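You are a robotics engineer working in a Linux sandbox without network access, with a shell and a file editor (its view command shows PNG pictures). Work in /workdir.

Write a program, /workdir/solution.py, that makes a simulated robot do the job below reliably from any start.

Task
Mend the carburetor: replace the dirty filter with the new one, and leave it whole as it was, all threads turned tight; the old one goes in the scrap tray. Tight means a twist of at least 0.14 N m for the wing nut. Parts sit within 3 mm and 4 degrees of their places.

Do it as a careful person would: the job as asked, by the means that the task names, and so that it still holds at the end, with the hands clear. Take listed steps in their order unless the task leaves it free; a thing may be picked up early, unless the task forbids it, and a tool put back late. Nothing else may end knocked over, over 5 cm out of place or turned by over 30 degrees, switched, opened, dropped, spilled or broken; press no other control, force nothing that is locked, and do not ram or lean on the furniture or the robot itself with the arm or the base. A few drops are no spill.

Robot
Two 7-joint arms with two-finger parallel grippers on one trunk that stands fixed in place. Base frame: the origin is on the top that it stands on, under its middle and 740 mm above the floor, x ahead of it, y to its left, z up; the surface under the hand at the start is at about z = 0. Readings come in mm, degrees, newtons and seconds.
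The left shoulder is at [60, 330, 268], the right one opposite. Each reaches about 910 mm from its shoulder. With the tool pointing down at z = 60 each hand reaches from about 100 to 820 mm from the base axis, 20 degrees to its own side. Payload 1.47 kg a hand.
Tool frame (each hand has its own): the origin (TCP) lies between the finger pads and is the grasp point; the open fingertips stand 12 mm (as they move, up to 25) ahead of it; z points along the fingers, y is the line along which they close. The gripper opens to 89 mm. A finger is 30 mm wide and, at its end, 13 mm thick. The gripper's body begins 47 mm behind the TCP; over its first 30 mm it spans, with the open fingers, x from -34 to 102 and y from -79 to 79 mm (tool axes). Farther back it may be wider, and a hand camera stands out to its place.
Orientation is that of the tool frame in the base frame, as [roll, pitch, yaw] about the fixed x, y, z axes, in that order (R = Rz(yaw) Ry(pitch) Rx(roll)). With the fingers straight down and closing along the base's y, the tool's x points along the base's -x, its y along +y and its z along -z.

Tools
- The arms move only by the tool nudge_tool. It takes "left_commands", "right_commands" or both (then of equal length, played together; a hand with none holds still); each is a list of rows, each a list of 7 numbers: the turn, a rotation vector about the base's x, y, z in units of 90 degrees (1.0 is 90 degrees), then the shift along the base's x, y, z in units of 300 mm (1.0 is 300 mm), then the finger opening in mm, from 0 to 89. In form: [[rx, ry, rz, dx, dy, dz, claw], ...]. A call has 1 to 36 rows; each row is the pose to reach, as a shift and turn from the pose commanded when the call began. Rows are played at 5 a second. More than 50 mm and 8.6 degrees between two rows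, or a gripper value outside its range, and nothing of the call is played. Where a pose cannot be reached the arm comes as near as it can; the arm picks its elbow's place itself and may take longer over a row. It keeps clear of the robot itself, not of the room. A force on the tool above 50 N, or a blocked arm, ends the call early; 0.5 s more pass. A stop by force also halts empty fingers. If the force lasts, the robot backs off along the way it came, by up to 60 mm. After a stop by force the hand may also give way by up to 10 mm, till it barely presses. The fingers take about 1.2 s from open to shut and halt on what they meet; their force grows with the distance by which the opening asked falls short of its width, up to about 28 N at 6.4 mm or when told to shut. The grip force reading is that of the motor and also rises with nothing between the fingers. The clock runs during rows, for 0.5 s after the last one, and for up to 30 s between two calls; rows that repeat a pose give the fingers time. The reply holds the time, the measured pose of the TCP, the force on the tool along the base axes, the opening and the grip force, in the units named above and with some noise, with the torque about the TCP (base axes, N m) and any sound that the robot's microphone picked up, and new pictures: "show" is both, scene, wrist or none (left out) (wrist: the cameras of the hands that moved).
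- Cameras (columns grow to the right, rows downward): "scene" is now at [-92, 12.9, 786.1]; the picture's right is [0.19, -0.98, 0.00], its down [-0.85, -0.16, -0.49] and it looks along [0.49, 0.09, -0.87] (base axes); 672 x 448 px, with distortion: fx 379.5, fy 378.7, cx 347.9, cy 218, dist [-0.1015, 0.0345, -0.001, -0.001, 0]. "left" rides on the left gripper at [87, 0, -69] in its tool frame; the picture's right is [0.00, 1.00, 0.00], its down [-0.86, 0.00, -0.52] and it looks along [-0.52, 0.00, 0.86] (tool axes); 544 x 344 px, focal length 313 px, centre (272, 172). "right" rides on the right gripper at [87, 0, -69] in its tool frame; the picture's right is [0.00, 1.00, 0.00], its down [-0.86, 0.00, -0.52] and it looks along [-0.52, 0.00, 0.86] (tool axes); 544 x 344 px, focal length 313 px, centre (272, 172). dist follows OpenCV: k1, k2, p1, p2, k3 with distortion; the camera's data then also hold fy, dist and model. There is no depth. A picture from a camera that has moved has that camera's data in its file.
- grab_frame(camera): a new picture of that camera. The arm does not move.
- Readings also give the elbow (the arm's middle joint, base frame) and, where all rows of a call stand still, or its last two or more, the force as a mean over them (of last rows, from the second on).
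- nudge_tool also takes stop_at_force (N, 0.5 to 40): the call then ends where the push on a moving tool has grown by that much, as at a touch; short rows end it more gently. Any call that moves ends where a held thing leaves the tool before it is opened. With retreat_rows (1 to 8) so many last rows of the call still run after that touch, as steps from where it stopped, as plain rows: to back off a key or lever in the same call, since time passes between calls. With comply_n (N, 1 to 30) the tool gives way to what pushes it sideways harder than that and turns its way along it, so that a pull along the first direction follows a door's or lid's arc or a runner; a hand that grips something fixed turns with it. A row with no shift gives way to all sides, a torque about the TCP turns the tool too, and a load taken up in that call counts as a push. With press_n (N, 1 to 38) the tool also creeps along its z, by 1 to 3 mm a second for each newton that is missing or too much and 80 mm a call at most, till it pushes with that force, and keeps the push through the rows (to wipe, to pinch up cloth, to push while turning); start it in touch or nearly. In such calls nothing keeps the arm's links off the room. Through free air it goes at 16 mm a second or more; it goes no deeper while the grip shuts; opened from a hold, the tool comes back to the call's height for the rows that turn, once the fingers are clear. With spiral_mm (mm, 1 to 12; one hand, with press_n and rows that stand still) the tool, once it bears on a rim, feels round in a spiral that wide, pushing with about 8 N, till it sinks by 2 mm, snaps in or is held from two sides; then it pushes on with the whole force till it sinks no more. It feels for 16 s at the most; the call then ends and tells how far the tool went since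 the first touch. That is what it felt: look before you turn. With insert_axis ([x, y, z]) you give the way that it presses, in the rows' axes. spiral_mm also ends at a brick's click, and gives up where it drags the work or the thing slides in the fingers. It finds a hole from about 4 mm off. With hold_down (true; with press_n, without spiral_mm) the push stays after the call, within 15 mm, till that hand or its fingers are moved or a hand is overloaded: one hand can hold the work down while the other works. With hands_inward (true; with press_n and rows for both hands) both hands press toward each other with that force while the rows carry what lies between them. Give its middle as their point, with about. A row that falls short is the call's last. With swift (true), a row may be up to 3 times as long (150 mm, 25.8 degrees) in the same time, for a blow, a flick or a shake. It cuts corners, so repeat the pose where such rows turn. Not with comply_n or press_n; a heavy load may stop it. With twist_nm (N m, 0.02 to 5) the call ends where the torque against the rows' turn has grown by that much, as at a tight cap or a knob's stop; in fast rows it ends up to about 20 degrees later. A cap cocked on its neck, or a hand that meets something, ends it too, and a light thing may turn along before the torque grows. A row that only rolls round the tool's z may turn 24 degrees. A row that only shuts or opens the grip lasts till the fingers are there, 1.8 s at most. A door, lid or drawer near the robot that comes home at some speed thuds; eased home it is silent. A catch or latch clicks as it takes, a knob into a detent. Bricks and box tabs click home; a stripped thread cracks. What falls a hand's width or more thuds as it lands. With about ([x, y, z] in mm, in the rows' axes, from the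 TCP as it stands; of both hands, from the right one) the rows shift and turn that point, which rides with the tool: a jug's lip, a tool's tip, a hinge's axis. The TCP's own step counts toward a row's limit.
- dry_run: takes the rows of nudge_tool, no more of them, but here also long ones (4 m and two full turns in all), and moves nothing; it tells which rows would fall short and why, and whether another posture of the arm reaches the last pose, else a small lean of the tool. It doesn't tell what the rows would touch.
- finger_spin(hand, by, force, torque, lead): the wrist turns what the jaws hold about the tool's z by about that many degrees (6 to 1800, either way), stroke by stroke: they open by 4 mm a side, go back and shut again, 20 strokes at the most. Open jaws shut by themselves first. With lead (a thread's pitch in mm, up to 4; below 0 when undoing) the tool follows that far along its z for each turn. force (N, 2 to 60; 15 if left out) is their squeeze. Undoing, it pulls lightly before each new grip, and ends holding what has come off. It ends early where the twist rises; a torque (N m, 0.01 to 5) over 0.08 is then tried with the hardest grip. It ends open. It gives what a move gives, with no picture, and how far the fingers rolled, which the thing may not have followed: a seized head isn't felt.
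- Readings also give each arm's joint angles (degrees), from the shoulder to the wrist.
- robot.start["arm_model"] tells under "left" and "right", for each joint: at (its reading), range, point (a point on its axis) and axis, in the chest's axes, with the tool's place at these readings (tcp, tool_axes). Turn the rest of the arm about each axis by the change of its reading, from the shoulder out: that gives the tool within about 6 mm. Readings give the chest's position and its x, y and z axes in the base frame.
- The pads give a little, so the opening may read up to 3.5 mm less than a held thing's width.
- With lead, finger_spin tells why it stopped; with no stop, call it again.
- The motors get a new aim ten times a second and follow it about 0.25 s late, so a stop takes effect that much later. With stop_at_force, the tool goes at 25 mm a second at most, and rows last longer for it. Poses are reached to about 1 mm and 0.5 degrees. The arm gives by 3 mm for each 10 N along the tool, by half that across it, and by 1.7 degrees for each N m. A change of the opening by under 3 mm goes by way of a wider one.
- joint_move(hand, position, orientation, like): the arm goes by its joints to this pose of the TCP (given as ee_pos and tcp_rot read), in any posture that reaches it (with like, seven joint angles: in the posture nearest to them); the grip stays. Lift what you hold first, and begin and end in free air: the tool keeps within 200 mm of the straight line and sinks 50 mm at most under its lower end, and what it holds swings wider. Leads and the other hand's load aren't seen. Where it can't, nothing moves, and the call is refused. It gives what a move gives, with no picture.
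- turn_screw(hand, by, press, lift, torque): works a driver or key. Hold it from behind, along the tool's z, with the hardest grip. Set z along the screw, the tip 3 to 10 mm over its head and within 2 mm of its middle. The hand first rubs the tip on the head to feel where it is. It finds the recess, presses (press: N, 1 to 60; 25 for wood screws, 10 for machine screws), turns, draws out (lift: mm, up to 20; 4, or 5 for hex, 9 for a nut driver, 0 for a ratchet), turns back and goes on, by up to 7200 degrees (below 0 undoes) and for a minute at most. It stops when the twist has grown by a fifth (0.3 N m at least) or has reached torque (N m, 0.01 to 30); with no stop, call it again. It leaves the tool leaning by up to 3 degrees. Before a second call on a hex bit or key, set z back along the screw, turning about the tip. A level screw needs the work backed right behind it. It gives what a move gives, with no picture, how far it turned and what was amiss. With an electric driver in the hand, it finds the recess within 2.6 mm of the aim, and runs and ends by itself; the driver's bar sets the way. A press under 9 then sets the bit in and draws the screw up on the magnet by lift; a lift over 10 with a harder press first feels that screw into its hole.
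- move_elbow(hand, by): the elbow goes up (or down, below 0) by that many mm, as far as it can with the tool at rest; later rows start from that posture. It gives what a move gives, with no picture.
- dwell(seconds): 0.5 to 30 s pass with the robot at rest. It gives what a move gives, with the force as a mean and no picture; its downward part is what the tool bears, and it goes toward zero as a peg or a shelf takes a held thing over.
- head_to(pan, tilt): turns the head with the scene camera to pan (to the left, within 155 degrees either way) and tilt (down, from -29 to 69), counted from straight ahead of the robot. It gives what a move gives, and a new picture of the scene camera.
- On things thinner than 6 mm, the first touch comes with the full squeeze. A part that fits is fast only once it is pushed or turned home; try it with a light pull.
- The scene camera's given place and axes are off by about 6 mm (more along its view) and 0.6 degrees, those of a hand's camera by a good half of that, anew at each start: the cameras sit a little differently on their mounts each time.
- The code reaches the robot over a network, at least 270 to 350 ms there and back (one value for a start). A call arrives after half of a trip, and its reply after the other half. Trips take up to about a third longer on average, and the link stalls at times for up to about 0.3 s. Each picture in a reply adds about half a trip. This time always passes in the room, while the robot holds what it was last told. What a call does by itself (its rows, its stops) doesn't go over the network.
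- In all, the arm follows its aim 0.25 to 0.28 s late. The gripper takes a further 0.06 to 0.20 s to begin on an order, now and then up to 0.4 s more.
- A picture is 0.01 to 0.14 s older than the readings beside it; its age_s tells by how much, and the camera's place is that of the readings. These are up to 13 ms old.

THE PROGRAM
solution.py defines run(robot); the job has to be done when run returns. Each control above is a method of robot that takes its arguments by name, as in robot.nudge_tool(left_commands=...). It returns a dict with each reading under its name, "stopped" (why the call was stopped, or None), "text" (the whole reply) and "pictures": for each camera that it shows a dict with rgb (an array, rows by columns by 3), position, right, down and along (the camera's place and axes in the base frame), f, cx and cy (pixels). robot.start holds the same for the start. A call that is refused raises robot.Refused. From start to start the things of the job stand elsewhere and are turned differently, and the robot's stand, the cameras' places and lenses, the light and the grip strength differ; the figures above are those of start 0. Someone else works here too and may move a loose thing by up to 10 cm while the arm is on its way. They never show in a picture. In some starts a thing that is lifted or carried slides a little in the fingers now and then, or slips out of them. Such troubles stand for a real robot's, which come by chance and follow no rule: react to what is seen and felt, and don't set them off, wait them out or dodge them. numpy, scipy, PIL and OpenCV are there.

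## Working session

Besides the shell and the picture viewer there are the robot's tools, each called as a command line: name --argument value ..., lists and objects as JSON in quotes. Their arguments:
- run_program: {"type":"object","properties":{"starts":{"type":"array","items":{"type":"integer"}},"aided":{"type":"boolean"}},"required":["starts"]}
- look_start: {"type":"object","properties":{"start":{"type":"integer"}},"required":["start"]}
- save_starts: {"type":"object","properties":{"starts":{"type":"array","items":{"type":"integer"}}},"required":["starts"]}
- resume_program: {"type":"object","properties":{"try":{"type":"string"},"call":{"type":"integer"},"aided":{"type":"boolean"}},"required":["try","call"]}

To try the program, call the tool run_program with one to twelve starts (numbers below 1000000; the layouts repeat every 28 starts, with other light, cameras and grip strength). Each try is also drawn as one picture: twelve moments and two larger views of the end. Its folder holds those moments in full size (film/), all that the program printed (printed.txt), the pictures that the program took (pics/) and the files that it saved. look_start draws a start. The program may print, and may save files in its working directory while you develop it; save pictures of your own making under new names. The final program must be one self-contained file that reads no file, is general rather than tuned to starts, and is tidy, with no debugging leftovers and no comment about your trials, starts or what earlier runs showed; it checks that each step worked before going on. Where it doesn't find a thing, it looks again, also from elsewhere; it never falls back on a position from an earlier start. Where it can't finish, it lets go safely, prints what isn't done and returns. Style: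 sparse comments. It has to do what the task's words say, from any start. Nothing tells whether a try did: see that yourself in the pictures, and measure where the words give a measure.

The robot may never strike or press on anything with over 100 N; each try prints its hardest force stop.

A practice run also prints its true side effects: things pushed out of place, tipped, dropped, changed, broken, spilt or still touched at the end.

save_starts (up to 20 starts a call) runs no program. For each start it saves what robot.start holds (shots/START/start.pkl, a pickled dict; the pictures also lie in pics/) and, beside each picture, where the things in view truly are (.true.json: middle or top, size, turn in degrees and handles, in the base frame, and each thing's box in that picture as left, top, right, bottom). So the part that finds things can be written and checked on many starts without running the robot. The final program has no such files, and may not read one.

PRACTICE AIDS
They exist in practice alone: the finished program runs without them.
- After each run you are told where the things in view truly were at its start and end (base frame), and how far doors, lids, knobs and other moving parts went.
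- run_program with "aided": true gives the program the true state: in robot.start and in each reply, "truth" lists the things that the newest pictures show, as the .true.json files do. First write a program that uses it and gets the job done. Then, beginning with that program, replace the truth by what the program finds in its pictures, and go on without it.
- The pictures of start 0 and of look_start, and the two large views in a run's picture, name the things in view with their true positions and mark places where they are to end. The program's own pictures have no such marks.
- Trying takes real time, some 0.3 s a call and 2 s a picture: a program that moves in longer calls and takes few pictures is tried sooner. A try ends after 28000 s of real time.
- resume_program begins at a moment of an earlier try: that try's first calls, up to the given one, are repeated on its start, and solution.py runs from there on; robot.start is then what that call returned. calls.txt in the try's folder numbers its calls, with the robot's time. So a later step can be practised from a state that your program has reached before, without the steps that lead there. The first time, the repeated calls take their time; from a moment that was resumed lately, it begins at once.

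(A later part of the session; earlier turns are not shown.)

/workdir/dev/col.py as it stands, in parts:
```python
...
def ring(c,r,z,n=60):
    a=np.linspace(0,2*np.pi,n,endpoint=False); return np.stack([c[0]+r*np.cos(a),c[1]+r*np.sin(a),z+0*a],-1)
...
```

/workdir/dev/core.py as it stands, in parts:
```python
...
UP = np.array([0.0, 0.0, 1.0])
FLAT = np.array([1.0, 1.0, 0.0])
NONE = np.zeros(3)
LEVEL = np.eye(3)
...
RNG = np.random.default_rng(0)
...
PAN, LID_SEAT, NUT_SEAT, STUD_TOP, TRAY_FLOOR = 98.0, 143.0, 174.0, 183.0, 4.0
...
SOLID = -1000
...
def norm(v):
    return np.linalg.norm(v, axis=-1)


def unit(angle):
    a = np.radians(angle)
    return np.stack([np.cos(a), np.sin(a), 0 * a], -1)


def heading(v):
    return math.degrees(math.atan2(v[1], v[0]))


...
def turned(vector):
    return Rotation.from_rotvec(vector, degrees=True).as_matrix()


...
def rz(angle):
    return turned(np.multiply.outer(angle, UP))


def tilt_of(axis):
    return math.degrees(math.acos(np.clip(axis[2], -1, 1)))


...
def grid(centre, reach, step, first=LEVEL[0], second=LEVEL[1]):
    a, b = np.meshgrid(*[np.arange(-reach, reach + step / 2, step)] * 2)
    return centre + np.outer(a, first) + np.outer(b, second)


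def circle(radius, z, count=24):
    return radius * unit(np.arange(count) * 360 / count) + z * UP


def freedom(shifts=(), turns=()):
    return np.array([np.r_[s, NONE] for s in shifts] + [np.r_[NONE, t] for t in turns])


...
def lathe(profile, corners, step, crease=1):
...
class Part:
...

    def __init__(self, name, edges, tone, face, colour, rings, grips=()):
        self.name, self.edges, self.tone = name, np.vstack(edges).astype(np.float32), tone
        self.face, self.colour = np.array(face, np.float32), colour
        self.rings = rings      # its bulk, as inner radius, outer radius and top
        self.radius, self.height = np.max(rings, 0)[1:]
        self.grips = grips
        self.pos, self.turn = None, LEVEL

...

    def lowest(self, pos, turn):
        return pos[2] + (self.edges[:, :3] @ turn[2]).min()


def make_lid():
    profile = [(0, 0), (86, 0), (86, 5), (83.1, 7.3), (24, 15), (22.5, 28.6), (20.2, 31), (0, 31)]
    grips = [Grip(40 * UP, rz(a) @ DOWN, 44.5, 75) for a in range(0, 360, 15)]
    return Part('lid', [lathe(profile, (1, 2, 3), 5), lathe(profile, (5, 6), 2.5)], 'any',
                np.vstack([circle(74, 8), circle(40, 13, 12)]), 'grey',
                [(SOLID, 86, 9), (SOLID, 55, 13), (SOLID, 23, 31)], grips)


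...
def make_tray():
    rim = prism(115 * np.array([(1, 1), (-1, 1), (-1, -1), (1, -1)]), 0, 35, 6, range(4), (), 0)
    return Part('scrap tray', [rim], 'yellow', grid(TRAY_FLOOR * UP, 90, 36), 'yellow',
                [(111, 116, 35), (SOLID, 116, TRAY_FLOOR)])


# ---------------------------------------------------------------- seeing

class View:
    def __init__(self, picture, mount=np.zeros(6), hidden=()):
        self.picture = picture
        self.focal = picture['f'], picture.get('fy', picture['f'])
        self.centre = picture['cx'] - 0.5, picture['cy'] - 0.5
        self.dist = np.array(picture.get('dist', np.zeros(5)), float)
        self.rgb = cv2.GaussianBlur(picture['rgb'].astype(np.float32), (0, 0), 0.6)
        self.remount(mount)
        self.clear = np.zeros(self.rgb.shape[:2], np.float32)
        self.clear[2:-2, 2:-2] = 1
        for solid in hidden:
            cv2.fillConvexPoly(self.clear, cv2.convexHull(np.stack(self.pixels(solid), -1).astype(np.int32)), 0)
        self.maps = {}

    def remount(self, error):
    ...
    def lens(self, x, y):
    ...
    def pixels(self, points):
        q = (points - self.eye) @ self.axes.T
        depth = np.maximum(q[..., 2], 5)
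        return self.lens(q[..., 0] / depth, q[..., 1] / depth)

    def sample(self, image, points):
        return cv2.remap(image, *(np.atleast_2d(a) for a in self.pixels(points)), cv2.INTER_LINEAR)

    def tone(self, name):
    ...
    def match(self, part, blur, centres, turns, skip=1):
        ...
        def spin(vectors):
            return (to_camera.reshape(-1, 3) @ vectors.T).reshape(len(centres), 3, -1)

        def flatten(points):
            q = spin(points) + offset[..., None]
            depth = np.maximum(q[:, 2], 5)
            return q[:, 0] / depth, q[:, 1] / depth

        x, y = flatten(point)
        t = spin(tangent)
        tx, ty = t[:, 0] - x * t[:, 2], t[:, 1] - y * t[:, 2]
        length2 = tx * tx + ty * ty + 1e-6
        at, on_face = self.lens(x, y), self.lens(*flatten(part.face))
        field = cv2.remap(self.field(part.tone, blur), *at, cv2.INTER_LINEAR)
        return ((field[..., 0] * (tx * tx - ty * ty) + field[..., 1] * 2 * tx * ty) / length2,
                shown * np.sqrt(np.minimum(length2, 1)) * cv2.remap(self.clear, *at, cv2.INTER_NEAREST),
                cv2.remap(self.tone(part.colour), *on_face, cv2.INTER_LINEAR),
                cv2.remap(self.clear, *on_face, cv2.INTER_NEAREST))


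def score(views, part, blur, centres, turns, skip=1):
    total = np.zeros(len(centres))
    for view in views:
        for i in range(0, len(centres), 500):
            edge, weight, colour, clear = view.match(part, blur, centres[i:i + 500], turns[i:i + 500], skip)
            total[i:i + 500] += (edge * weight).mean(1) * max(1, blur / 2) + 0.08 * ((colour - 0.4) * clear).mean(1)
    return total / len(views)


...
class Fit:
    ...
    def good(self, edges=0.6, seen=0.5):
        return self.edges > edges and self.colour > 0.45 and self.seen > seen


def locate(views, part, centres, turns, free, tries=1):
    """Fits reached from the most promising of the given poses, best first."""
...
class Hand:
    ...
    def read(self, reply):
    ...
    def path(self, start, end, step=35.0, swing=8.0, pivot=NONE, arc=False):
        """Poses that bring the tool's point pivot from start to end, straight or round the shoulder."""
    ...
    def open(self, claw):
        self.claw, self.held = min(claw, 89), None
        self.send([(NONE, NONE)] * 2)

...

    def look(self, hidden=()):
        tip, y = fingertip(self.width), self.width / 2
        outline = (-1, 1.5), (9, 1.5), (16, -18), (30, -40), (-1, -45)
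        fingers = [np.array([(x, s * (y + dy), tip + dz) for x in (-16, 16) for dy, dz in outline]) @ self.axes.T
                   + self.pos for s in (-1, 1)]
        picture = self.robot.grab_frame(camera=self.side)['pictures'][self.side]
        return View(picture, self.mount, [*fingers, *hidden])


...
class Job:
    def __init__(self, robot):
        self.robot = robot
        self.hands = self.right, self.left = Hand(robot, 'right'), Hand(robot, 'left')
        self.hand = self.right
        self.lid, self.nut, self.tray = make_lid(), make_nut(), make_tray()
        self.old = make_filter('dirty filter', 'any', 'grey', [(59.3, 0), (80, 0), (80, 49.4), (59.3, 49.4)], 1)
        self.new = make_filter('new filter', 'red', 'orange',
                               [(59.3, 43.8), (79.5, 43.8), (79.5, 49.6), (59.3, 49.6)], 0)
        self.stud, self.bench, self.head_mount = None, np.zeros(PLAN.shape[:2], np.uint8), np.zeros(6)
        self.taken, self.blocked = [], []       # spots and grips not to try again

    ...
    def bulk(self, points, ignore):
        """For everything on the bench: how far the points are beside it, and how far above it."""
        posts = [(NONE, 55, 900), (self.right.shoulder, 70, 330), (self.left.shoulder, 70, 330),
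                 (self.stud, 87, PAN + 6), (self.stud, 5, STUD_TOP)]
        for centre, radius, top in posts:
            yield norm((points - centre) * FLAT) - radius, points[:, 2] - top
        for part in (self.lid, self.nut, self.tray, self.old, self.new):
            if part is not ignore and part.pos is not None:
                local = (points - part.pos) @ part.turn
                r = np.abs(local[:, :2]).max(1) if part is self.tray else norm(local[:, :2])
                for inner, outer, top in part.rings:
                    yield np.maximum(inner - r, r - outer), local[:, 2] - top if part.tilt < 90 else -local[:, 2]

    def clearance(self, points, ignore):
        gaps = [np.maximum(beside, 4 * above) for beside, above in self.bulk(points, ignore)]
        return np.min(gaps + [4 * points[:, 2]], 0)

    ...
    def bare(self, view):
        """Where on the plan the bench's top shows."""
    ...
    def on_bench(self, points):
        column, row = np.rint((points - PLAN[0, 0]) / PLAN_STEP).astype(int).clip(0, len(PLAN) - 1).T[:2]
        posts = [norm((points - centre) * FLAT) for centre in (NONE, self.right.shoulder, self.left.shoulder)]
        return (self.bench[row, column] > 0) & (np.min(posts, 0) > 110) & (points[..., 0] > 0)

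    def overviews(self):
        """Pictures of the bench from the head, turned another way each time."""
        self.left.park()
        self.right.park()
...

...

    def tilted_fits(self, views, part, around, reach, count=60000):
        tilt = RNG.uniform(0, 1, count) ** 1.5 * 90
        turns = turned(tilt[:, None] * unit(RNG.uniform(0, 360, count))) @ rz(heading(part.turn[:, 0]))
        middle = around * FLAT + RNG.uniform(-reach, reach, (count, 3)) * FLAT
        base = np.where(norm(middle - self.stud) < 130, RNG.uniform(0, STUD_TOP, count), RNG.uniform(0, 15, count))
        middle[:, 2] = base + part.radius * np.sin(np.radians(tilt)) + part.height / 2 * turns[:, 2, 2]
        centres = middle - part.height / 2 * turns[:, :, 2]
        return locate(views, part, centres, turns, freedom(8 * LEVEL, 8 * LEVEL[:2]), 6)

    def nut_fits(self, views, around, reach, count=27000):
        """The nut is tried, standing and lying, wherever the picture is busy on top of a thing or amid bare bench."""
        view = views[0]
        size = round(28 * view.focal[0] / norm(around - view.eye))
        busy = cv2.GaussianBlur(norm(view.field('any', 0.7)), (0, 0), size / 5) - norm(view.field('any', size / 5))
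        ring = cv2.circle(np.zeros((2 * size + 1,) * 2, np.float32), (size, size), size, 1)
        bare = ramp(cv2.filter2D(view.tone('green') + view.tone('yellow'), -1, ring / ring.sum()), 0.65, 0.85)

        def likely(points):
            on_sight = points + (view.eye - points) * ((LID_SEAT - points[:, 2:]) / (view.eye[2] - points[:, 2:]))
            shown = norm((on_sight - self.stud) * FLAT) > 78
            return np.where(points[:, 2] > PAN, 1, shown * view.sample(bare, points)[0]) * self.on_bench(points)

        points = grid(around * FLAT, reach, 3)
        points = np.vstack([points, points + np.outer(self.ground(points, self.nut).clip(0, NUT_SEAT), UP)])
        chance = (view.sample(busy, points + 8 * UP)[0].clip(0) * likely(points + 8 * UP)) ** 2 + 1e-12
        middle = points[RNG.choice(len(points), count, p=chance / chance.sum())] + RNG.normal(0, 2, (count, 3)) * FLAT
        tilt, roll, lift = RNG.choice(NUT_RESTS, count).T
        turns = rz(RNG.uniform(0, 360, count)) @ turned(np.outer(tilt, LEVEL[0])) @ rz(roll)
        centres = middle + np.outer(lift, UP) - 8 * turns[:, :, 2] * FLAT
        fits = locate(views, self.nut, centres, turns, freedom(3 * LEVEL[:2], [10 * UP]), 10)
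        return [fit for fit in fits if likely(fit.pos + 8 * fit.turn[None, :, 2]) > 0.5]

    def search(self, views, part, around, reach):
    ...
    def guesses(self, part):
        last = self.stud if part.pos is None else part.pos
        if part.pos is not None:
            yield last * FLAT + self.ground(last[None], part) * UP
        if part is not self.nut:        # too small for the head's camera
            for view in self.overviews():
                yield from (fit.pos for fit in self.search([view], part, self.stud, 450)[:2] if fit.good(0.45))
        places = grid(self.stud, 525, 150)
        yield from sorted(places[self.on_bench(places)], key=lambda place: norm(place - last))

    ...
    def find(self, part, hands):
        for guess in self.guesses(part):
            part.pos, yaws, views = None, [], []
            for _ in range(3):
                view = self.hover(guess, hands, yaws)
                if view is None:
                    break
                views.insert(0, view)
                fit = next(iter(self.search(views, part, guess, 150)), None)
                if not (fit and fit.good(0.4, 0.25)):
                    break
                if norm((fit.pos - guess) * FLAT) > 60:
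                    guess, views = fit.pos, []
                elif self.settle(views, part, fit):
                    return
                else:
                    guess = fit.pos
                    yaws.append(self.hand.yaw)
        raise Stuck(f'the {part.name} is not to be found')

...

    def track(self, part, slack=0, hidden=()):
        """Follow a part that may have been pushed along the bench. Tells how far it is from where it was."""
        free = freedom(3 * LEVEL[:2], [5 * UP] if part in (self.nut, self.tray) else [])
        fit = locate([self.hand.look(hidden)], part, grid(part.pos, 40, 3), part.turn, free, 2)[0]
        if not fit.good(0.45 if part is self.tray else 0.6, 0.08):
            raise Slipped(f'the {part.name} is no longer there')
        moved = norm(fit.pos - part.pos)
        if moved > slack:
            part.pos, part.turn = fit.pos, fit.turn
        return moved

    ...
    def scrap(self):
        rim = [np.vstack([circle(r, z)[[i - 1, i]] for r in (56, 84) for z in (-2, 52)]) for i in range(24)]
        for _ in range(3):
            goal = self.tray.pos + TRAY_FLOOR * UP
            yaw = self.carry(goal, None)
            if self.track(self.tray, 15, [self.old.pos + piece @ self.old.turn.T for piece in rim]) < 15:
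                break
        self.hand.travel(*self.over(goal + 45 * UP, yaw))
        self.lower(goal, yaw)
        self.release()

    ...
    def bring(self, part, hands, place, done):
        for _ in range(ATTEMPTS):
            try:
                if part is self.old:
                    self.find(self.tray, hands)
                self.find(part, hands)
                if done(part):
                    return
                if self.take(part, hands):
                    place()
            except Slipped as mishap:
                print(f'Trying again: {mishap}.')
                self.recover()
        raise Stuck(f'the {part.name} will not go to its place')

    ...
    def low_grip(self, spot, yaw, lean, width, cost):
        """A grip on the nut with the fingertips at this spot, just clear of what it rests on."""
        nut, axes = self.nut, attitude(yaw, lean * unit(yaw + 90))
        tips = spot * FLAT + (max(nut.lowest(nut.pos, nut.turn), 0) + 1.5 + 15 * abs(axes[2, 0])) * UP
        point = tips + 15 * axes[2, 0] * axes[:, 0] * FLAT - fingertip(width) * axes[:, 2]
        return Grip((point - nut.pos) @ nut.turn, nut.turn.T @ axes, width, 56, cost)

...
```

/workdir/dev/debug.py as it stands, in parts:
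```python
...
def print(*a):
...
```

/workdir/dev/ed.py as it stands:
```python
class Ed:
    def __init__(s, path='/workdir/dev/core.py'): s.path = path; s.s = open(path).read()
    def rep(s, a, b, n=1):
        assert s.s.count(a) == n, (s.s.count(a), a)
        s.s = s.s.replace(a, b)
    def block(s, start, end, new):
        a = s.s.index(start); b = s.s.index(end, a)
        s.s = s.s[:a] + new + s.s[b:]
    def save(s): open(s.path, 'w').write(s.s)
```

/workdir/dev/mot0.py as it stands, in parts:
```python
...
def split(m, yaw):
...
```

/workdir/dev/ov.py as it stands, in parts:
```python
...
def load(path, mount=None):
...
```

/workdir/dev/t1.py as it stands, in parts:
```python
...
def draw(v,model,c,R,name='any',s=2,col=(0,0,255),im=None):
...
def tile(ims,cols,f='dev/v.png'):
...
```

View /workdir/dev/v.png

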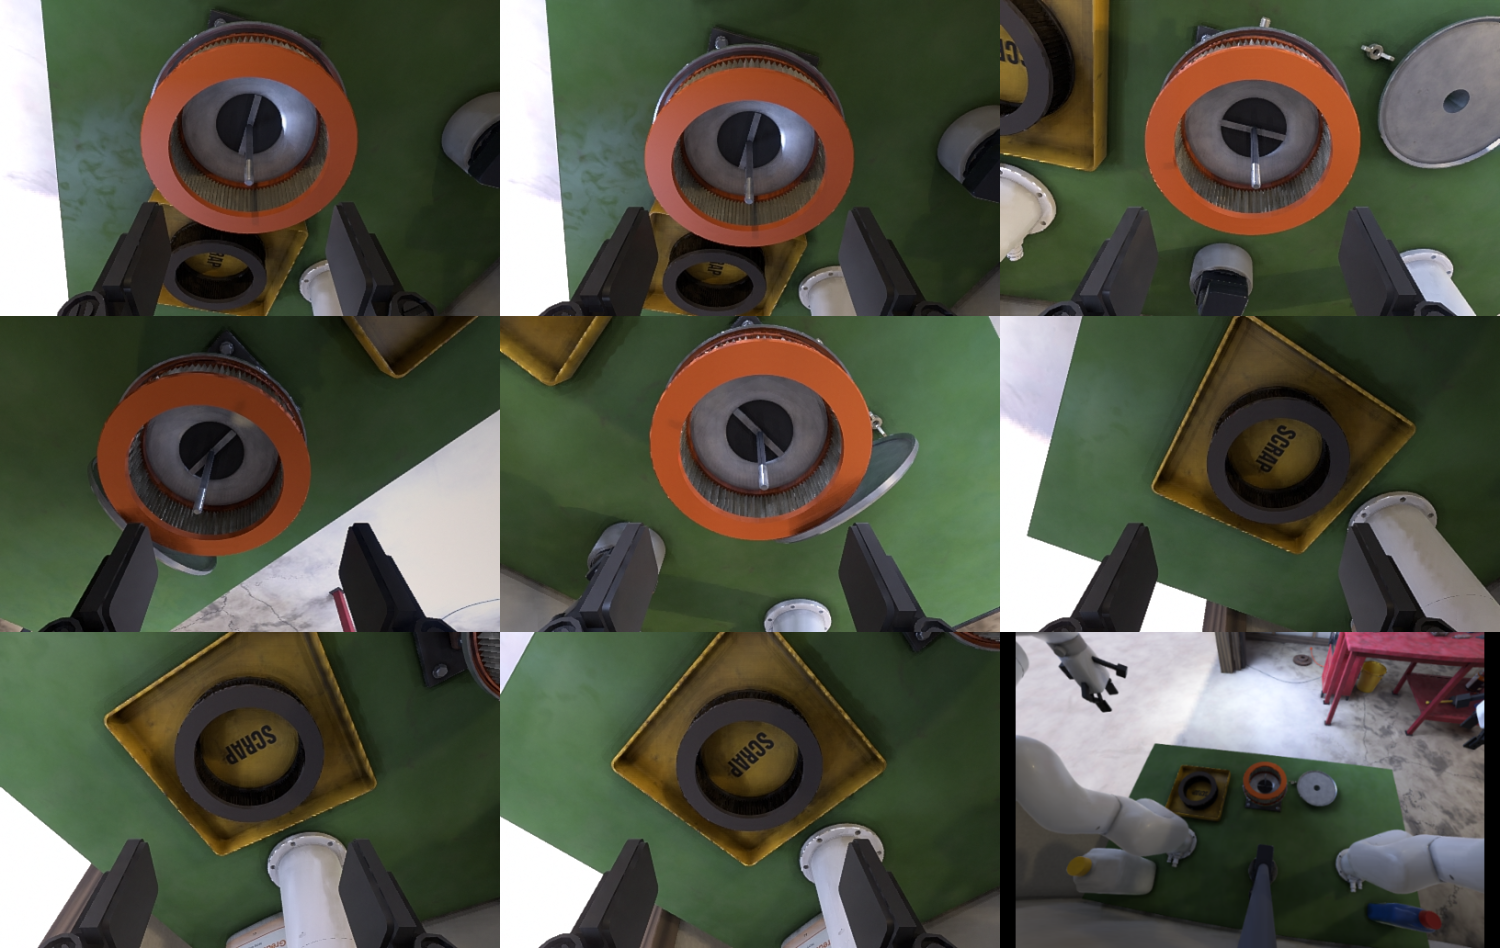

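```bash
cd /workdir; cp dev/core.py dev/core_v5.py; python -c "import numpy; print(numpy.__version__)"; python - <<'P'
import sys; sys.path.insert(0,'/workdir/dev')
from ov import *
v = load('/workdir/runs/046_start100/005_right.pkl')
c = np.array([360, -190, 31.])
P = grid(c, 100, 0.25).reshape(801, 801, 3)
img = v.sample(np.ascontiguousarray(v.picture['rgb'][..., ::-1]), P)
for r in (14, 81, 86):
    for a in range(0, 360, 10): cv2.circle(img, (int(400 + 4 * r * np.cos(np.radians(a))), int(400 + 4 * r * np.sin(np.radians(a)))), 1, (0, 0, 255), -1)
cv2.imwrite('/workdir/dev/v.png', img)
P
```

```text
2.3.5
```

View /workdir/dev/v.png

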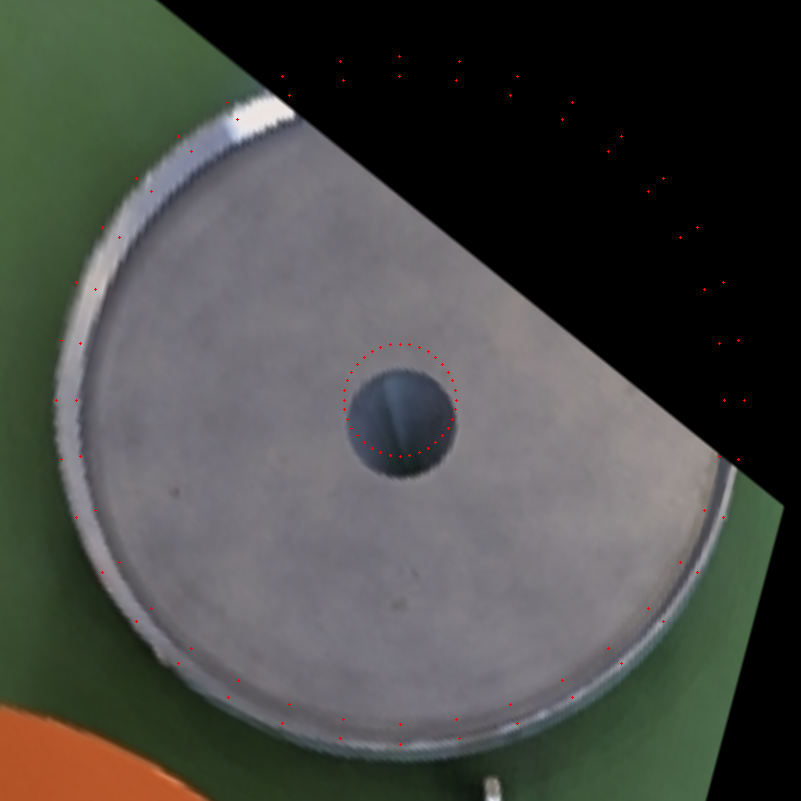

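```bash
cd /workdir; cat > dev/e2.py <<'E'
import sys; sys.path.insert(0, '/workdir/dev')
from ed import Ed
e = Ed()
e.rep("""def freedom(shifts=(), turns=()):""", """def cloud(inner, outer, low, high, square=False):
    \"\"\"Points that fill a ring.\"\"\"
    flat = grid(NONE, outer, 3)
    r = np.linalg.norm(flat, np.inf if square else 2, 1)
    return np.vstack([flat[(inner <= r) & (r <= outer)] + z * UP for z in np.arange(high, low, -3)])


def freedom(shifts=(), turns=()):""")
e.rep("""    def __init__(self, name, edges, tone, face, colour, rings, grips=()):""",
      """    def __init__(self, name, edges, tone, face, colour, rings, grips=(), square=False):""")
e.rep("""        self.grips = grips
""", """        self.grips, self.square = grips, square
        self.cloud = np.vstack([cloud(inner, outer, 0, top, square) for inner, outer, top in rings])
""")
e.rep("""    def lowest(self, pos, turn):
        return pos[2] + (self.edges[:, :3] @ turn[2]).min()
""", """    def depth(self, turns):
        \"\"\"How far it reaches below its origin.\"\"\"
        return -(turns[..., 2, :] @ self.edges[::3, :3].T).min(-1)
""")
e.rep("max(nut.lowest(nut.pos, nut.turn), 0)", "max(nut.pos[2] - nut.depth(nut.turn), 0)")
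e.rep("""    profile = [(0, 0), (86, 0), (86, 5), (83.1, 7.3),""", """    profile = [(0, 5), (14, 5), (81, 5), (83, 0), (86, 0), (86, 5), (83.1, 7.3),""")
e.rep("[lathe(profile, (1, 2, 3), 5), lathe(profile, (5, 6), 2.5)]", "[lathe(profile, (4, 5, 6), 5), lathe(profile, (1, 8, 9), 2.5)]")
e.rep("[(111, 116, 35), (SOLID, 116, TRAY_FLOOR)])", "[(111, 116, 35), (SOLID, 116, TRAY_FLOOR)], square=True)")
e.rep("if part is self.tray else norm(local[:, :2])", "if part.square else norm(local[:, :2])")
e.rep("def __init__(self, picture, mount=np.zeros(6), hidden=()):", "def __init__(self, picture, mount, fingers=()):")
e.rep("""        for solid in hidden:
            cv2.fillConvexPoly(self.clear, cv2.convexHull(np.stack(self.pixels(solid), -1).astype(np.int32)), 0)
        self.maps = {}
""", """        for finger in fingers:
            cv2.fillConvexPoly(self.clear, cv2.convexHull(np.stack(self.pixels(finger), -1).astype(np.int32)), 0)
        self.range, self.maps = 1e4 * self.clear, {}

    def shade(self, points):
        \"\"\"Things at these points hide what lies behind them.\"\"\"
        depth = np.full_like(self.clear, 1e4)
        x, y = (np.clip(a, 0, n - 1).astype(int) for a, n in zip(self.pixels(points), depth.shape[::-1]))
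        np.minimum.at(depth, (y, x), (points - self.eye) @ self.axes[2])
        self.range = (cv2.erode(depth, np.ones((9, 9))) + 12) * self.clear
        return self
""")
e.block("        def flatten(points):", "def score(", """        def flatten(points):
            q = spin(points) + offset[..., None]
            depth = np.maximum(q[:, 2], 5)
            x, y = q[:, 0] / depth, q[:, 1] / depth
            at = self.lens(x, y)
            return x, y, at, cv2.remap(self.range, *at, cv2.INTER_NEAREST) > depth

        x, y, at, clear = flatten(point)
        t = spin(tangent)
        tx, ty = t[:, 0] - x * t[:, 2], t[:, 1] - y * t[:, 2]
        length2 = tx * tx + ty * ty + 1e-6
        field = cv2.remap(self.field(part.tone, blur), *at, cv2.INTER_LINEAR)
        on_face, face_clear = flatten(part.face[::1 + skip // 4])[2:]
        return ((field[..., 0] * (tx * tx - ty * ty) + field[..., 1] * 2 * tx * ty) / length2,
                shown * np.sqrt(np.minimum(length2, 1)) * clear,
                cv2.remap(self.tone(part.colour), *on_face, cv2.INTER_LINEAR), face_clear)


""")
e.rep("    def look(self, hidden=()):", "    def look(self):")
e.rep("return View(picture, self.mount, [*fingers, *hidden])", "return View(picture, self.mount, fingers)")
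e.rep("""        self.stud, self.bench, self.head_mount""", """        self.parts = self.lid, self.nut, self.tray, self.old, self.new
        self.stud, self.bench, self.head_mount""")
e.rep("        for part in (self.lid, self.nut, self.tray, self.old, self.new):\n", "        for part in self.parts:\n")
e.rep("""    def clearance(self, points, ignore):""", """    def solids(self, ignore):
        known = [part for part in self.parts if part is not ignore and part.pos is not None]
        return np.vstack([self.stud + CARBURETOR, *(part.pos + part.cloud @ part.turn.T for part in known)])

    def clearance(self, points, ignore):""")
e.rep("""# ---------------------------------------------------------------- seeing
""", """CARBURETOR = np.vstack([cloud(0, 45, 0, PAN), cloud(0, 87, PAN - 6, PAN + 6)])


# ---------------------------------------------------------------- seeing
""")
e.block("    def tilted_fits(", "    def nut_fits(", """    def tilted_fits(self, views, part, around, reach, count=400000):
        tilt = RNG.uniform(0, 1, count) ** 1.5 * 90
        tilt = np.where(RNG.uniform(0, 1, count) < 0.4 * (part is self.lid), 180 - tilt, tilt)
        turns = turned(tilt[:, None] * unit(RNG.uniform(0, 360, count))) @ rz(heading(part.turn[:, 0]))
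        centres = around * FLAT + RNG.uniform(-reach, reach, (count, 3)) * FLAT
        on_top = norm(centres - self.stud) < RNG.uniform(40, 130, count)
        centres[:, 2] = part.depth(turns) + np.where(on_top, RNG.uniform(PAN - 30, STUD_TOP, count), 0)
        best = np.flatnonzero(self.on_bench(centres))
        best = best[np.argsort(-score(views, part, 8, centres[best], turns[best], 13))[:count // 20]]
        return locate(views, part, centres[best], turns[best], freedom(8 * LEVEL, 8 * LEVEL[:2]), 8)

""")
e.rep("""            for view in self.overviews():
                yield from (fit.pos for fit in self.search([view], part, self.stud, 450)[:2] if fit.good(0.45))
""", """            for view in self.overviews():
                fits = self.search([view.shade(self.solids(part))], part, self.stud, 450)
                yield from (fit.pos for fit in fits[:2] if fit.good(0.45))
""")
e.rep("                views.insert(0, view)\n", "                views.insert(0, view.shade(self.solids(part)))\n")
e.rep("    def track(self, part, slack=0, hidden=()):", "    def track(self, part, slack=0):")
e.rep("""        fit = locate([self.hand.look(hidden)], part, grid(part.pos, 40, 3), part.turn, free, 2)[0]
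""", """        fit = locate([self.hand.look().shade(self.solids(part))], part, grid(part.pos, 40, 3), part.turn, free, 2)[0]
""")
e.rep("""        rim = [np.vstack([circle(r, z)[[i - 1, i]] for r in (56, 84) for z in (-2, 52)]) for i in range(24)]
""", "")
e.rep("self.track(self.tray, 15, [self.old.pos + piece @ self.old.turn.T for piece in rim])", "self.track(self.tray, 15)")
e.rep("""                if part is self.old:
                    self.find(self.tray, hands)
                self.find(part, hands)
""", """                self.find(part, hands)
                if part is self.old:
                    self.find(self.tray, hands)
""")
e.save()
E
python dev/e2.py
cat > dev/t27.py <<'E'
"""search for a big part on saved pictures, other things from the truth"""
import sys, glob, time, re; sys.path.insert(0, '/workdir/dev')
from ov import *
import t17
TN = {'lid': 'air cleaner top', 'new': 'new filter', 'old': 'dirty filter', 'nut': 'wing nut'}
def job_for(d):
    j = Job(t17.R); m = re.search(r'stud \[([-0-9.]+), ([-0-9.]+)', open(d + '/log.txt').read())
    j.stud = np.array([float(m[1]), float(m[2]), 0]) if m else np.array([300., 30, 0])
    j.bare(load(sorted(glob.glob(d + '/*_scene.pkl'))[0])); j.tray.pos = j.stud + [-20, 280, 0]
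    return j
def update(j, v, truths):
    truths.update(v.truth)
    for k, n in TN.items():
        t = truths.get(n); p = getattr(j, k)
        if t and t['tilt'] < 2: p.pos = np.array(t['centre']) - p.height / 2 * UP
        else: p.pos = None
if __name__ == '__main__':
    what = sys.argv[1]
    for spec in sys.argv[2:]:
        d, a, b = spec.split(':'); d = glob.glob('/workdir/runs/' + d + '*')[0]; j = job_for(d); truths = {}
        for f in sorted(glob.glob(d + '/*.pkl')):
            n = int(f.split('/')[-1][:3])
            if n > int(b): break
            v = load(f); update(j, v, truths)
            if n < int(a): continue
            part = getattr(j, what); t = truths[TN[what]]; scene = v.d['cam'] == 'scene'
            ax = v.axes[2] * 0.86 + v.axes[1] * 0.08
            around = j.stud if scene else (v.eye - ax * v.eye[2] / ax[2]) * FLAT
            t0 = time.time(); fits = j.search([v.shade(j.solids(part))], part, around, 450 if scene else 150)
            print(f[14:], t['centre'], t['tilt'], f'd{np.abs(np.array(t["centre"]) - around)[:2].max():.0f}', f'{time.time() - t0:.1f}s', ' | '.join(
                f'err{norm(x.pos + x.turn[:, 2] * part.height / 2 - t["centre"]):.0f} z{x.pos[2]:.0f} t{tilt_of(x.turn[:, 2]):.0f} e{x.edges:.2f} c{x.colour:.2f} s{x.seen:.2f} sc{x.score:.2f}' for x in fits[:3]), flush=True)
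E
timeout 570 python dev/t27.py lid 046:3:5 047:8:17
```

```text
046_start100/003_right.pkl [360.0, -190.0, 16.0] 180 d352 6.0s err254 z138 t35 e0.54 c0.58 s0.64 sc0.16 | err256 z124 t20 e0.59 c0.43 s0.61 sc0.15 | err454 z39 t31 e0.60 c0.69 s0.69 sc0.15
046_start100/004_right.pkl [360.0, -190.0, 16.0] 180 d334 5.9s err256 z123 t17 e0.67 c0.55 s0.61 sc0.19 | err256 z124 t18 e0.64 c0.55 s0.61 sc0.19 | err256 z124 t18 e0.64 c0.55 s0.61 sc0.19
046_start100/005_right.pkl [360.0, -190.0, 16.0] 180 d190 5.9s err266 z132 t5 e0.67 c0.40 s0.75 sc0.23 | err266 z132 t6 e0.67 c0.44 s0.69 sc0.22 | err265 z132 t6 e0.66 c0.44 s0.72 sc0.22
047_start100/008_right.pkl [310.0, -84.0, 86.0] 70 d172 5.5s err2 z79 t69 e0.83 c0.76 s0.83 sc0.18 | err27 z80 t111 e0.67 c0.87 s0.78 sc0.12 | err176 z-82 t74 e0.37 c0.85 s1.00 sc0.12
047_start100/009_right.pkl [310.0, -84.0, 86.0] 70 d113 6.2s err1 z80 t70 e0.91 c0.78 s1.00 sc0.23 | err1 z81 t70 e0.91 c0.78 s1.00 sc0.23 | err25 z92 t110 e0.69 c0.86 s1.00 sc0.16
047_start100/010_right.pkl [310.0, -84.0, 86.0] 70 d146 6.4s err139 z126 t25 e0.66 c0.53 s0.58 sc0.19 | err139 z126 t26 e0.65 c0.54 s0.58 sc0.19 | err139 z127 t25 e0.68 c0.51 s0.61 sc0.19
047_start100/011_right.pkl [310.0, -84.0, 86.0] 70 d263 6.4s err352 z43 t25 e0.64 c0.82 s0.78 sc0.18 | err327 z48 t26 e0.62 c0.62 s0.75 sc0.16 | err327 z48 t26 e0.62 c0.63 s0.75 sc0.15
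047_start100/012_scene.pkl [310.0, -84.0, 86.0] 70 d114 4.9s err395 z54 t18 e0.80 c0.74 s1.00 sc0.32 | err151 z156 t53 e0.77 c0.53 s0.78 sc0.30 | err152 z157 t53 e0.73 c0.58 s0.78 sc0.30
047_start100/013_right.pkl [310.0, -84.0, 86.0] 70 d102 6.5s err142 z130 t29 e0.62 c0.67 s0.58 sc0.20 | err142 z131 t29 e0.63 c0.68 s0.58 sc0.20 | err142 z131 t29 e0.63 c0.59 s0.64 sc0.20
047_start100/014_right.pkl [310.0, -84.0, 86.0] 70 d117 6.5s err134 z131 t5 e0.63 c0.45 s0.72 sc0.22 | err134 z131 t5 e0.65 c0.41 s0.75 sc0.22 | err149 z138 t31 e0.47 c0.48 s0.72 sc0.17
047_start100/015_right.pkl [310.0, -84.0, 86.0] 70 d481 6.1s err382 z49 t10 e0.61 c0.69 s0.97 sc0.22 | err377 z52 t13 e0.62 c0.65 s0.97 sc0.22 | err375 z55 t37 e0.59 c0.49 s0.75 sc0.19
047_start100/016_right.pkl [310.0, -84.0, 86.0] 70 d449 5.2s err389 z48 t5 e0.65 c0.73 s1.00 sc0.24 | err365 z106 t19 e0.65 c0.28 s1.00 sc0.19 | err363 z77 t48 e0.56 c0.46 s0.94 sc0.19
047_start100/017_right.pkl [310.0, -84.0, 86.0] 70 d462 5.0s err384 z50 t9 e0.64 c0.67 s1.00 sc0.22 | err385 z49 t9 e0.64 c0.70 s0.97 sc0.22 | err379 z55 t32 e0.59 c0.46 s0.78 sc0.19
```

```bash
cd /workdir; cp dev/core_v5.py dev/core.py; cat > dev/e2.py <<'E'
import sys; sys.path.insert(0, '/workdir/dev')
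from ed import Ed
e = Ed()
e.rep("""    def lowest(self, pos, turn):
        return pos[2] + (self.edges[:, :3] @ turn[2]).min()
""", """    def depth(self, turns):
        \"\"\"How far it reaches below its origin.\"\"\"
        return -(turns[..., 2, :].astype(np.float32) @ self.edges[::3, :3].T).min(-1)
""")
e.rep("max(nut.lowest(nut.pos, nut.turn), 0)", "max(nut.pos[2] - nut.depth(nut.turn), 0)")
e.rep("""    profile = [(0, 0), (86, 0), (86, 5), (83.1, 7.3),""", """    profile = [(0, 5), (14, 5), (81, 5), (83, 0), (86, 0), (86, 5), (83.1, 7.3),""")
e.rep("[lathe(profile, (1, 2, 3), 5), lathe(profile, (5, 6), 2.5)]", "[lathe(profile, (4, 5, 6), 5), lathe(profile, (1, 8, 9), 2.5)]")
e.rep("def __init__(self, picture, mount=np.zeros(6), hidden=()):", "def __init__(self, picture, mount):")
e.rep("""        for solid in hidden:
            cv2.fillConvexPoly(self.clear, cv2.convexHull(np.stack(self.pixels(solid), -1).astype(np.int32)), 0)
        self.maps = {}
""", """        self.maps = {}

    def hide(self, solids):
        for solid in solids:
            cv2.fillConvexPoly(self.clear, cv2.convexHull(np.stack(self.pixels(solid), -1).astype(np.int32)), 0)
            self.maps = {}
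        return self
""")
e.rep("self.lens(*flatten(part.face))", "self.lens(*flatten(part.face[::1 + skip // 4]))")
e.rep("    def look(self, hidden=()):", "    def look(self):")
e.rep("return View(picture, self.mount, [*fingers, *hidden])", "return View(picture, self.mount).hide(fingers)")
e.block("    def tilted_fits(", "    def nut_fits(", """    def tilted_fits(self, views, part, around, reach, count=400000):
        tilt = RNG.uniform(0, 1, count) ** 1.5 * 90
        tilt = np.where(RNG.uniform(0, 1, count) < 0.4 * (part is self.lid), 180 - tilt, tilt)
        turns = turned(tilt[:, None] * unit(RNG.uniform(0, 360, count))) @ rz(heading(part.turn[:, 0]))
        centres = around * FLAT + RNG.uniform(-reach, reach, (count, 3)) * FLAT
        on_top = norm(centres - self.stud) < RNG.uniform(40, 130, count)
        centres[:, 2] = part.depth(turns) + np.where(on_top, RNG.uniform(PAN - 30, STUD_TOP, count), 0)
        best = np.flatnonzero(self.on_bench(centres))
        best = best[np.argsort(-score(views, part, 8, centres[best], turns[best], 13))[:count // 20]]
        fits = locate(views, part, centres[best], turns[best], freedom(8 * LEVEL, 8 * LEVEL[:2]), 8)
        return [fit for fit in fits if fit.pos[2] > part.depth(fit.turn) - 25]

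""")
e.rep("""    def search(self, views, part, around, reach):
""", """    def unclutter(self, view, part):
        \"\"\"The round parts look alike. Hide the others, if they show uncovered where they are known to be.\"\"\"
        round_parts = self.lid, self.old, self.new
        for other in round_parts * (part in round_parts):
            if other is not part and other.pos is not None:
                fit = locate([view], other, other.pos, other.turn, freedom(3 * LEVEL[:2]))[0]
                if fit.good(0.7, 0):
                    view.hide([fit.pos + np.vstack([circle(89, -8), circle(other.radius + 4, other.rings[0][2] + 2)])])
        return view

    def search(self, views, part, around, reach):
""")
e.rep("""            for view in self.overviews():
                yield from (fit.pos for fit in self.search([view], part, self.stud, 450)[:2] if fit.good(0.45))
""", """            for view in self.overviews():
                fits = self.search([self.unclutter(view, part)], part, self.stud, 450)
                yield from (fit.pos for fit in fits[:2] if fit.good(0.45))
""")
e.rep("                views.insert(0, view)\n", "                views.insert(0, self.unclutter(view, part))\n")
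e.rep("""        fit = locate([self.hand.look(hidden)], part, grid(part.pos, 40, 3), part.turn, free, 2)[0]
""", """        view = self.unclutter(self.hand.look().hide(hidden), part)
        fit = locate([view], part, grid(part.pos, 40, 3), part.turn, free, 2)[0]
""")
e.rep("""                if part is self.old:
                    self.find(self.tray, hands)
                self.find(part, hands)
""", """                if part is self.old:
                    self.find(self.tray, hands)
                self.find(part, hands)
""")
e.save()
E
python dev/e2.py; sed -i 's/v = View(d, d.get(.mount., np.zeros(6)) if mount is None else mount, hidden)/v = View(d, d.get("mount", np.zeros(6)) if mount is None else mount).hide(hidden)/' dev/ov.py; sed -i 's/v.shade(j.solids(part))/j.unclutter(v, part)/' dev/t27.py
timeout 570 python dev/t27.py lid 046:3:5 047:8:17
```

```text
046_start100/003_right.pkl [360.0, -190.0, 16.0] 180 d352 5.7s err477 z81 t109 e0.65 c0.21 s0.67 sc0.06 | err465 z143 t0 e0.70 c0.64 s0.17 sc0.04 | err466 z143 t0 e0.70 c0.64 s0.17 sc0.04
046_start100/004_right.pkl [360.0, -190.0, 16.0] 180 d334 5.5s err510 z41 t139 e0.58 c0.30 s0.78 sc0.09 | err454 z143 t0 e0.73 c0.71 s0.19 sc0.05 | err454 z143 t0 e0.73 c0.71 s0.19 sc0.05
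046_start100/005_right.pkl [360.0, -190.0, 16.0] 180 d190 5.0s err12 z0 t0 e0.67 c1.00 s0.83 sc0.23 | err357 z66 t56 e0.63 c0.00 s0.75 sc0.06 | err356 z72 t56 e0.66 c0.00 s0.75 sc0.06
047_start100/008_right.pkl [310.0, -84.0, 86.0] 70 d172 5.0s err125 z0 t0 e0.47 c0.85 s0.39 sc0.06 | err94 z0 t0 e0.41 c0.82 s0.39 sc0.04 | err346 z0 t0 e0.34 c0.22 s0.25 sc0.04
047_start100/009_right.pkl [310.0, -84.0, 86.0] 70 d113 5.3s err3 z78 t70 e0.87 c0.73 s0.92 sc0.16 | err96 z0 t0 e0.45 c0.86 s0.47 sc0.06 | err227 z32 t26 e0.42 c0.14 s0.67 sc0.06
047_start100/010_right.pkl [310.0, -84.0, 86.0] 70 d146 5.5s err329 z90 t29 e0.73 c0.10 s0.22 sc0.11 | err307 z78 t65 e0.75 c0.05 s0.42 sc0.10 | err276 z64 t94 e0.70 c0.03 s0.72 sc0.08
047_start100/011_right.pkl [310.0, -84.0, 86.0] 70 d263 5.6s err320 z87 t97 e0.59 c0.33 s0.86 sc0.09 | err330 z72 t65 e0.77 c0.12 s0.56 sc0.07 | err262 z143 t0 e0.24 c0.68 s0.61 sc0.04
047_start100/012_scene.pkl [310.0, -84.0, 86.0] 70 d114 4.3s err517 z0 t0 e0.45 c0.87 s1.00 sc0.19 | err375 z0 t0 e0.34 c0.89 s1.00 sc0.17 | err693 z0 t0 e0.28 c0.83 s1.00 sc0.16
047_start100/013_right.pkl [310.0, -84.0, 86.0] 70 d102 5.5s err256 z33 t149 e0.42 c0.99 s1.00 sc0.13 | err223 z143 t0 e0.21 c1.00 s0.50 sc0.06 | err259 z143 t0 e0.12 c0.98 s0.64 sc0.05
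047_start100/014_right.pkl [310.0, -84.0, 86.0] 70 d117 5.1s err73 z29 t36 e0.71 c0.97 s0.69 sc0.13 | err75 z0 t0 e0.52 c0.73 s0.31 sc0.06 | err190 z143 t0 e0.47 c0.80 s0.14 sc0.04
047_start100/015_right.pkl [310.0, -84.0, 86.0] 70 d481 5.8s err347 z94 t39 e0.64 c0.05 s0.44 sc0.14 | err350 z93 t33 e0.63 c0.03 s0.47 sc0.14 | err352 z93 t29 e0.62 c0.04 s0.47 sc0.13
047_start100/016_right.pkl [310.0, -84.0, 86.0] 70 d449 5.3s err368 z100 t37 e0.67 c0.07 s0.47 sc0.14 | err371 z99 t35 e0.65 c0.01 s0.50 sc0.14 | err369 z100 t37 e0.66 c0.03 s0.50 sc0.14
047_start100/017_right.pkl [310.0, -84.0, 86.0] 70 d462 5.7s err357 z96 t31 e0.66 c0.02 s0.47 sc0.14 | err354 z97 t37 e0.65 c0.04 s0.47 sc0.14 | err497 z0 t0 e0.48 c0.78 s0.56 sc0.11
```

```bash
cd /workdir; cat > dev/t28.py <<'E'
import sys; sys.path.insert(0, '/workdir/dev')
from t27 import *
d = '/workdir/runs/047_start100'; j = job_for(d); truths = {}; imgs = []
v = load(d + '/009_right.pkl'); update(j, v, truths); update(j, load(d + '/012_scene.pkl'), truths)
true = j.search([j.unclutter(v, j.lid)], j.lid, np.array([310, -84, 0.]), 100)[0]; print(true.pos, true.turn[:, 2])
for n in ('008_right', '009_right', '010_right', '012_scene', '013_right', '014_right'):
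    v = load(f'{d}/{n}.pkl'); j.unclutter(v, j.lid)
    f = locate([v], j.lid, true.pos, true.turn, freedom(3 * LEVEL, 3 * LEVEL[:2]))[0]
    print(n, f.pos, f'e{f.edges:.2f} c{f.colour:.2f} s{f.seen:.2f} sc{f.score:.2f}')
    v.picture = dict(v.picture, rgb=(v.picture['rgb'] * (0.55 + 0.45 * v.clear[..., None])).astype(np.uint8))
    imgs.append(draw(v, j.lid, [(f.pos, f.turn)], scale=3))
tile(imgs, 3)
E
python dev/t28.py
```

```text
[311.1 -69.1  80.4] [-0.1 -0.9  0.3]
008_right [310.6 -69.2  79. ] e0.78 c0.74 s0.69 sc0.12
009_right [311.  -69.1  80.4] e0.89 c0.75 s0.89 sc0.17
010_right [310.6 -71.9  76.3] e0.88 c0.95 s0.61 sc0.14
012_scene [324.1 -68.7  49.9] e0.69 c0.71 s1.00 sc0.13
013_right [312.1 -80.   78. ] e0.76 c0.96 s0.25 sc0.06
014_right [314.1 -95.   56.8] e0.95 c0.97 s0.44 sc0.14
```

View /workdir/dev/v.png

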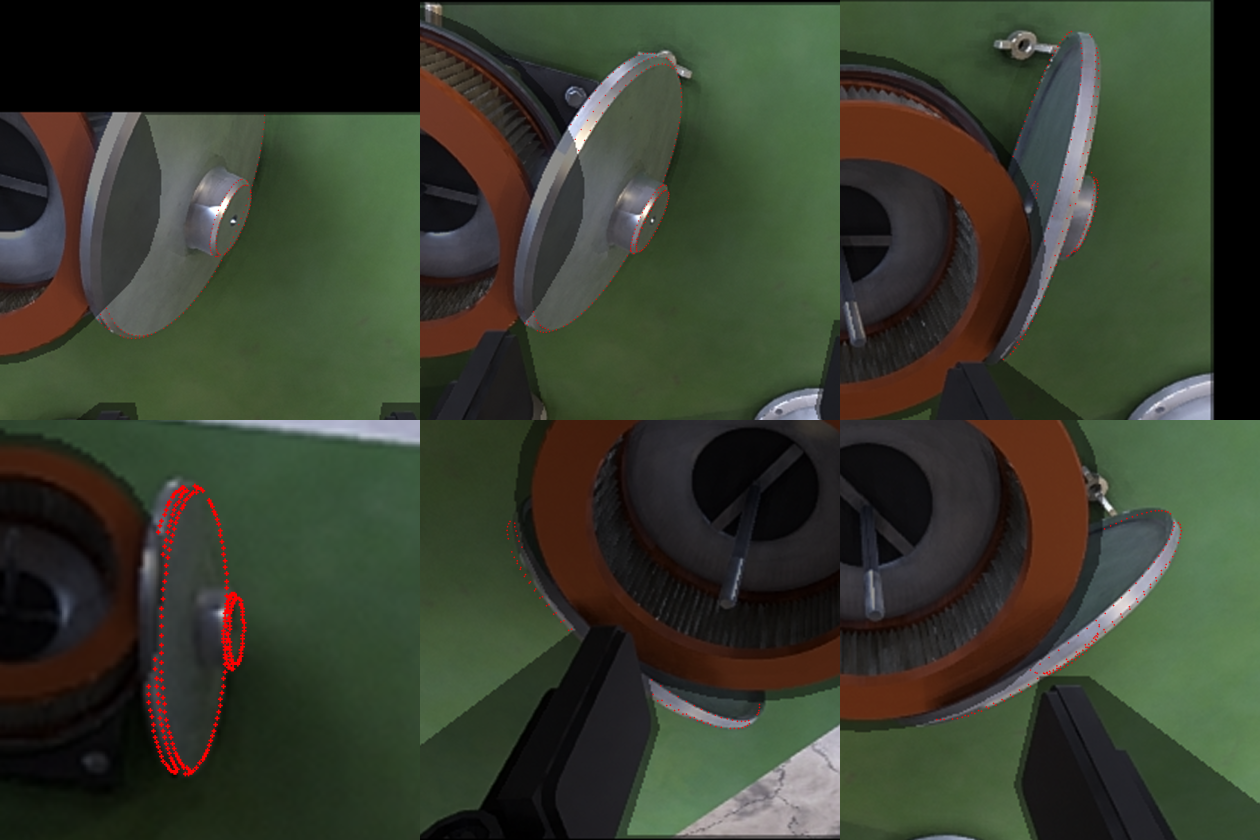

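```bash
cd /workdir; ls; ls dev; wc -l dev/core.py dev/core_v5.py; ls runs | tail -5
```

```text
__pycache__
dev
pics
runs
shots
solution.py
start0
aided.py
build.sh
cfg.py
cfg143.py
cfgd.py
col.py
core.py
core_v1.py
core_v2.py
core_v3.py
core_v4.py
core_v5.py
debug.py
e1.py
e2.py
ed.py
holds.pkl
kin.py
lib0.py
m0.png
m12.png
m24.png
mont.py
mot0.py
mounts.pkl
mountsL.pkl
ortho.py
ov.py
pk.py
pr.sh
r18.npy
sum.sh
t1.py
t10.py
t11.py
t12.py
t13.py
t14.py
t15.py
t16.py
t17.py
t18.py
t19.py
t2.py
t20.py
t21.py
t22.py
t23.py
t24.py
t25.py
t26.py
t27.py
t28.py
t3.py
t4.py
t5.py
t6.py
t7.py
t8.py
t9.py
v.png
v2.png
vis.py
x1.py
x_drop.py
x_flip.py
x_near.py
x_nut.py
x_side.py
x_stand.py
z.py
  1231 dev/core.py
  1211 dev/core_v5.py
  2442 total
045_start158
045_start159
046_start100
047_start100
048_start100
```

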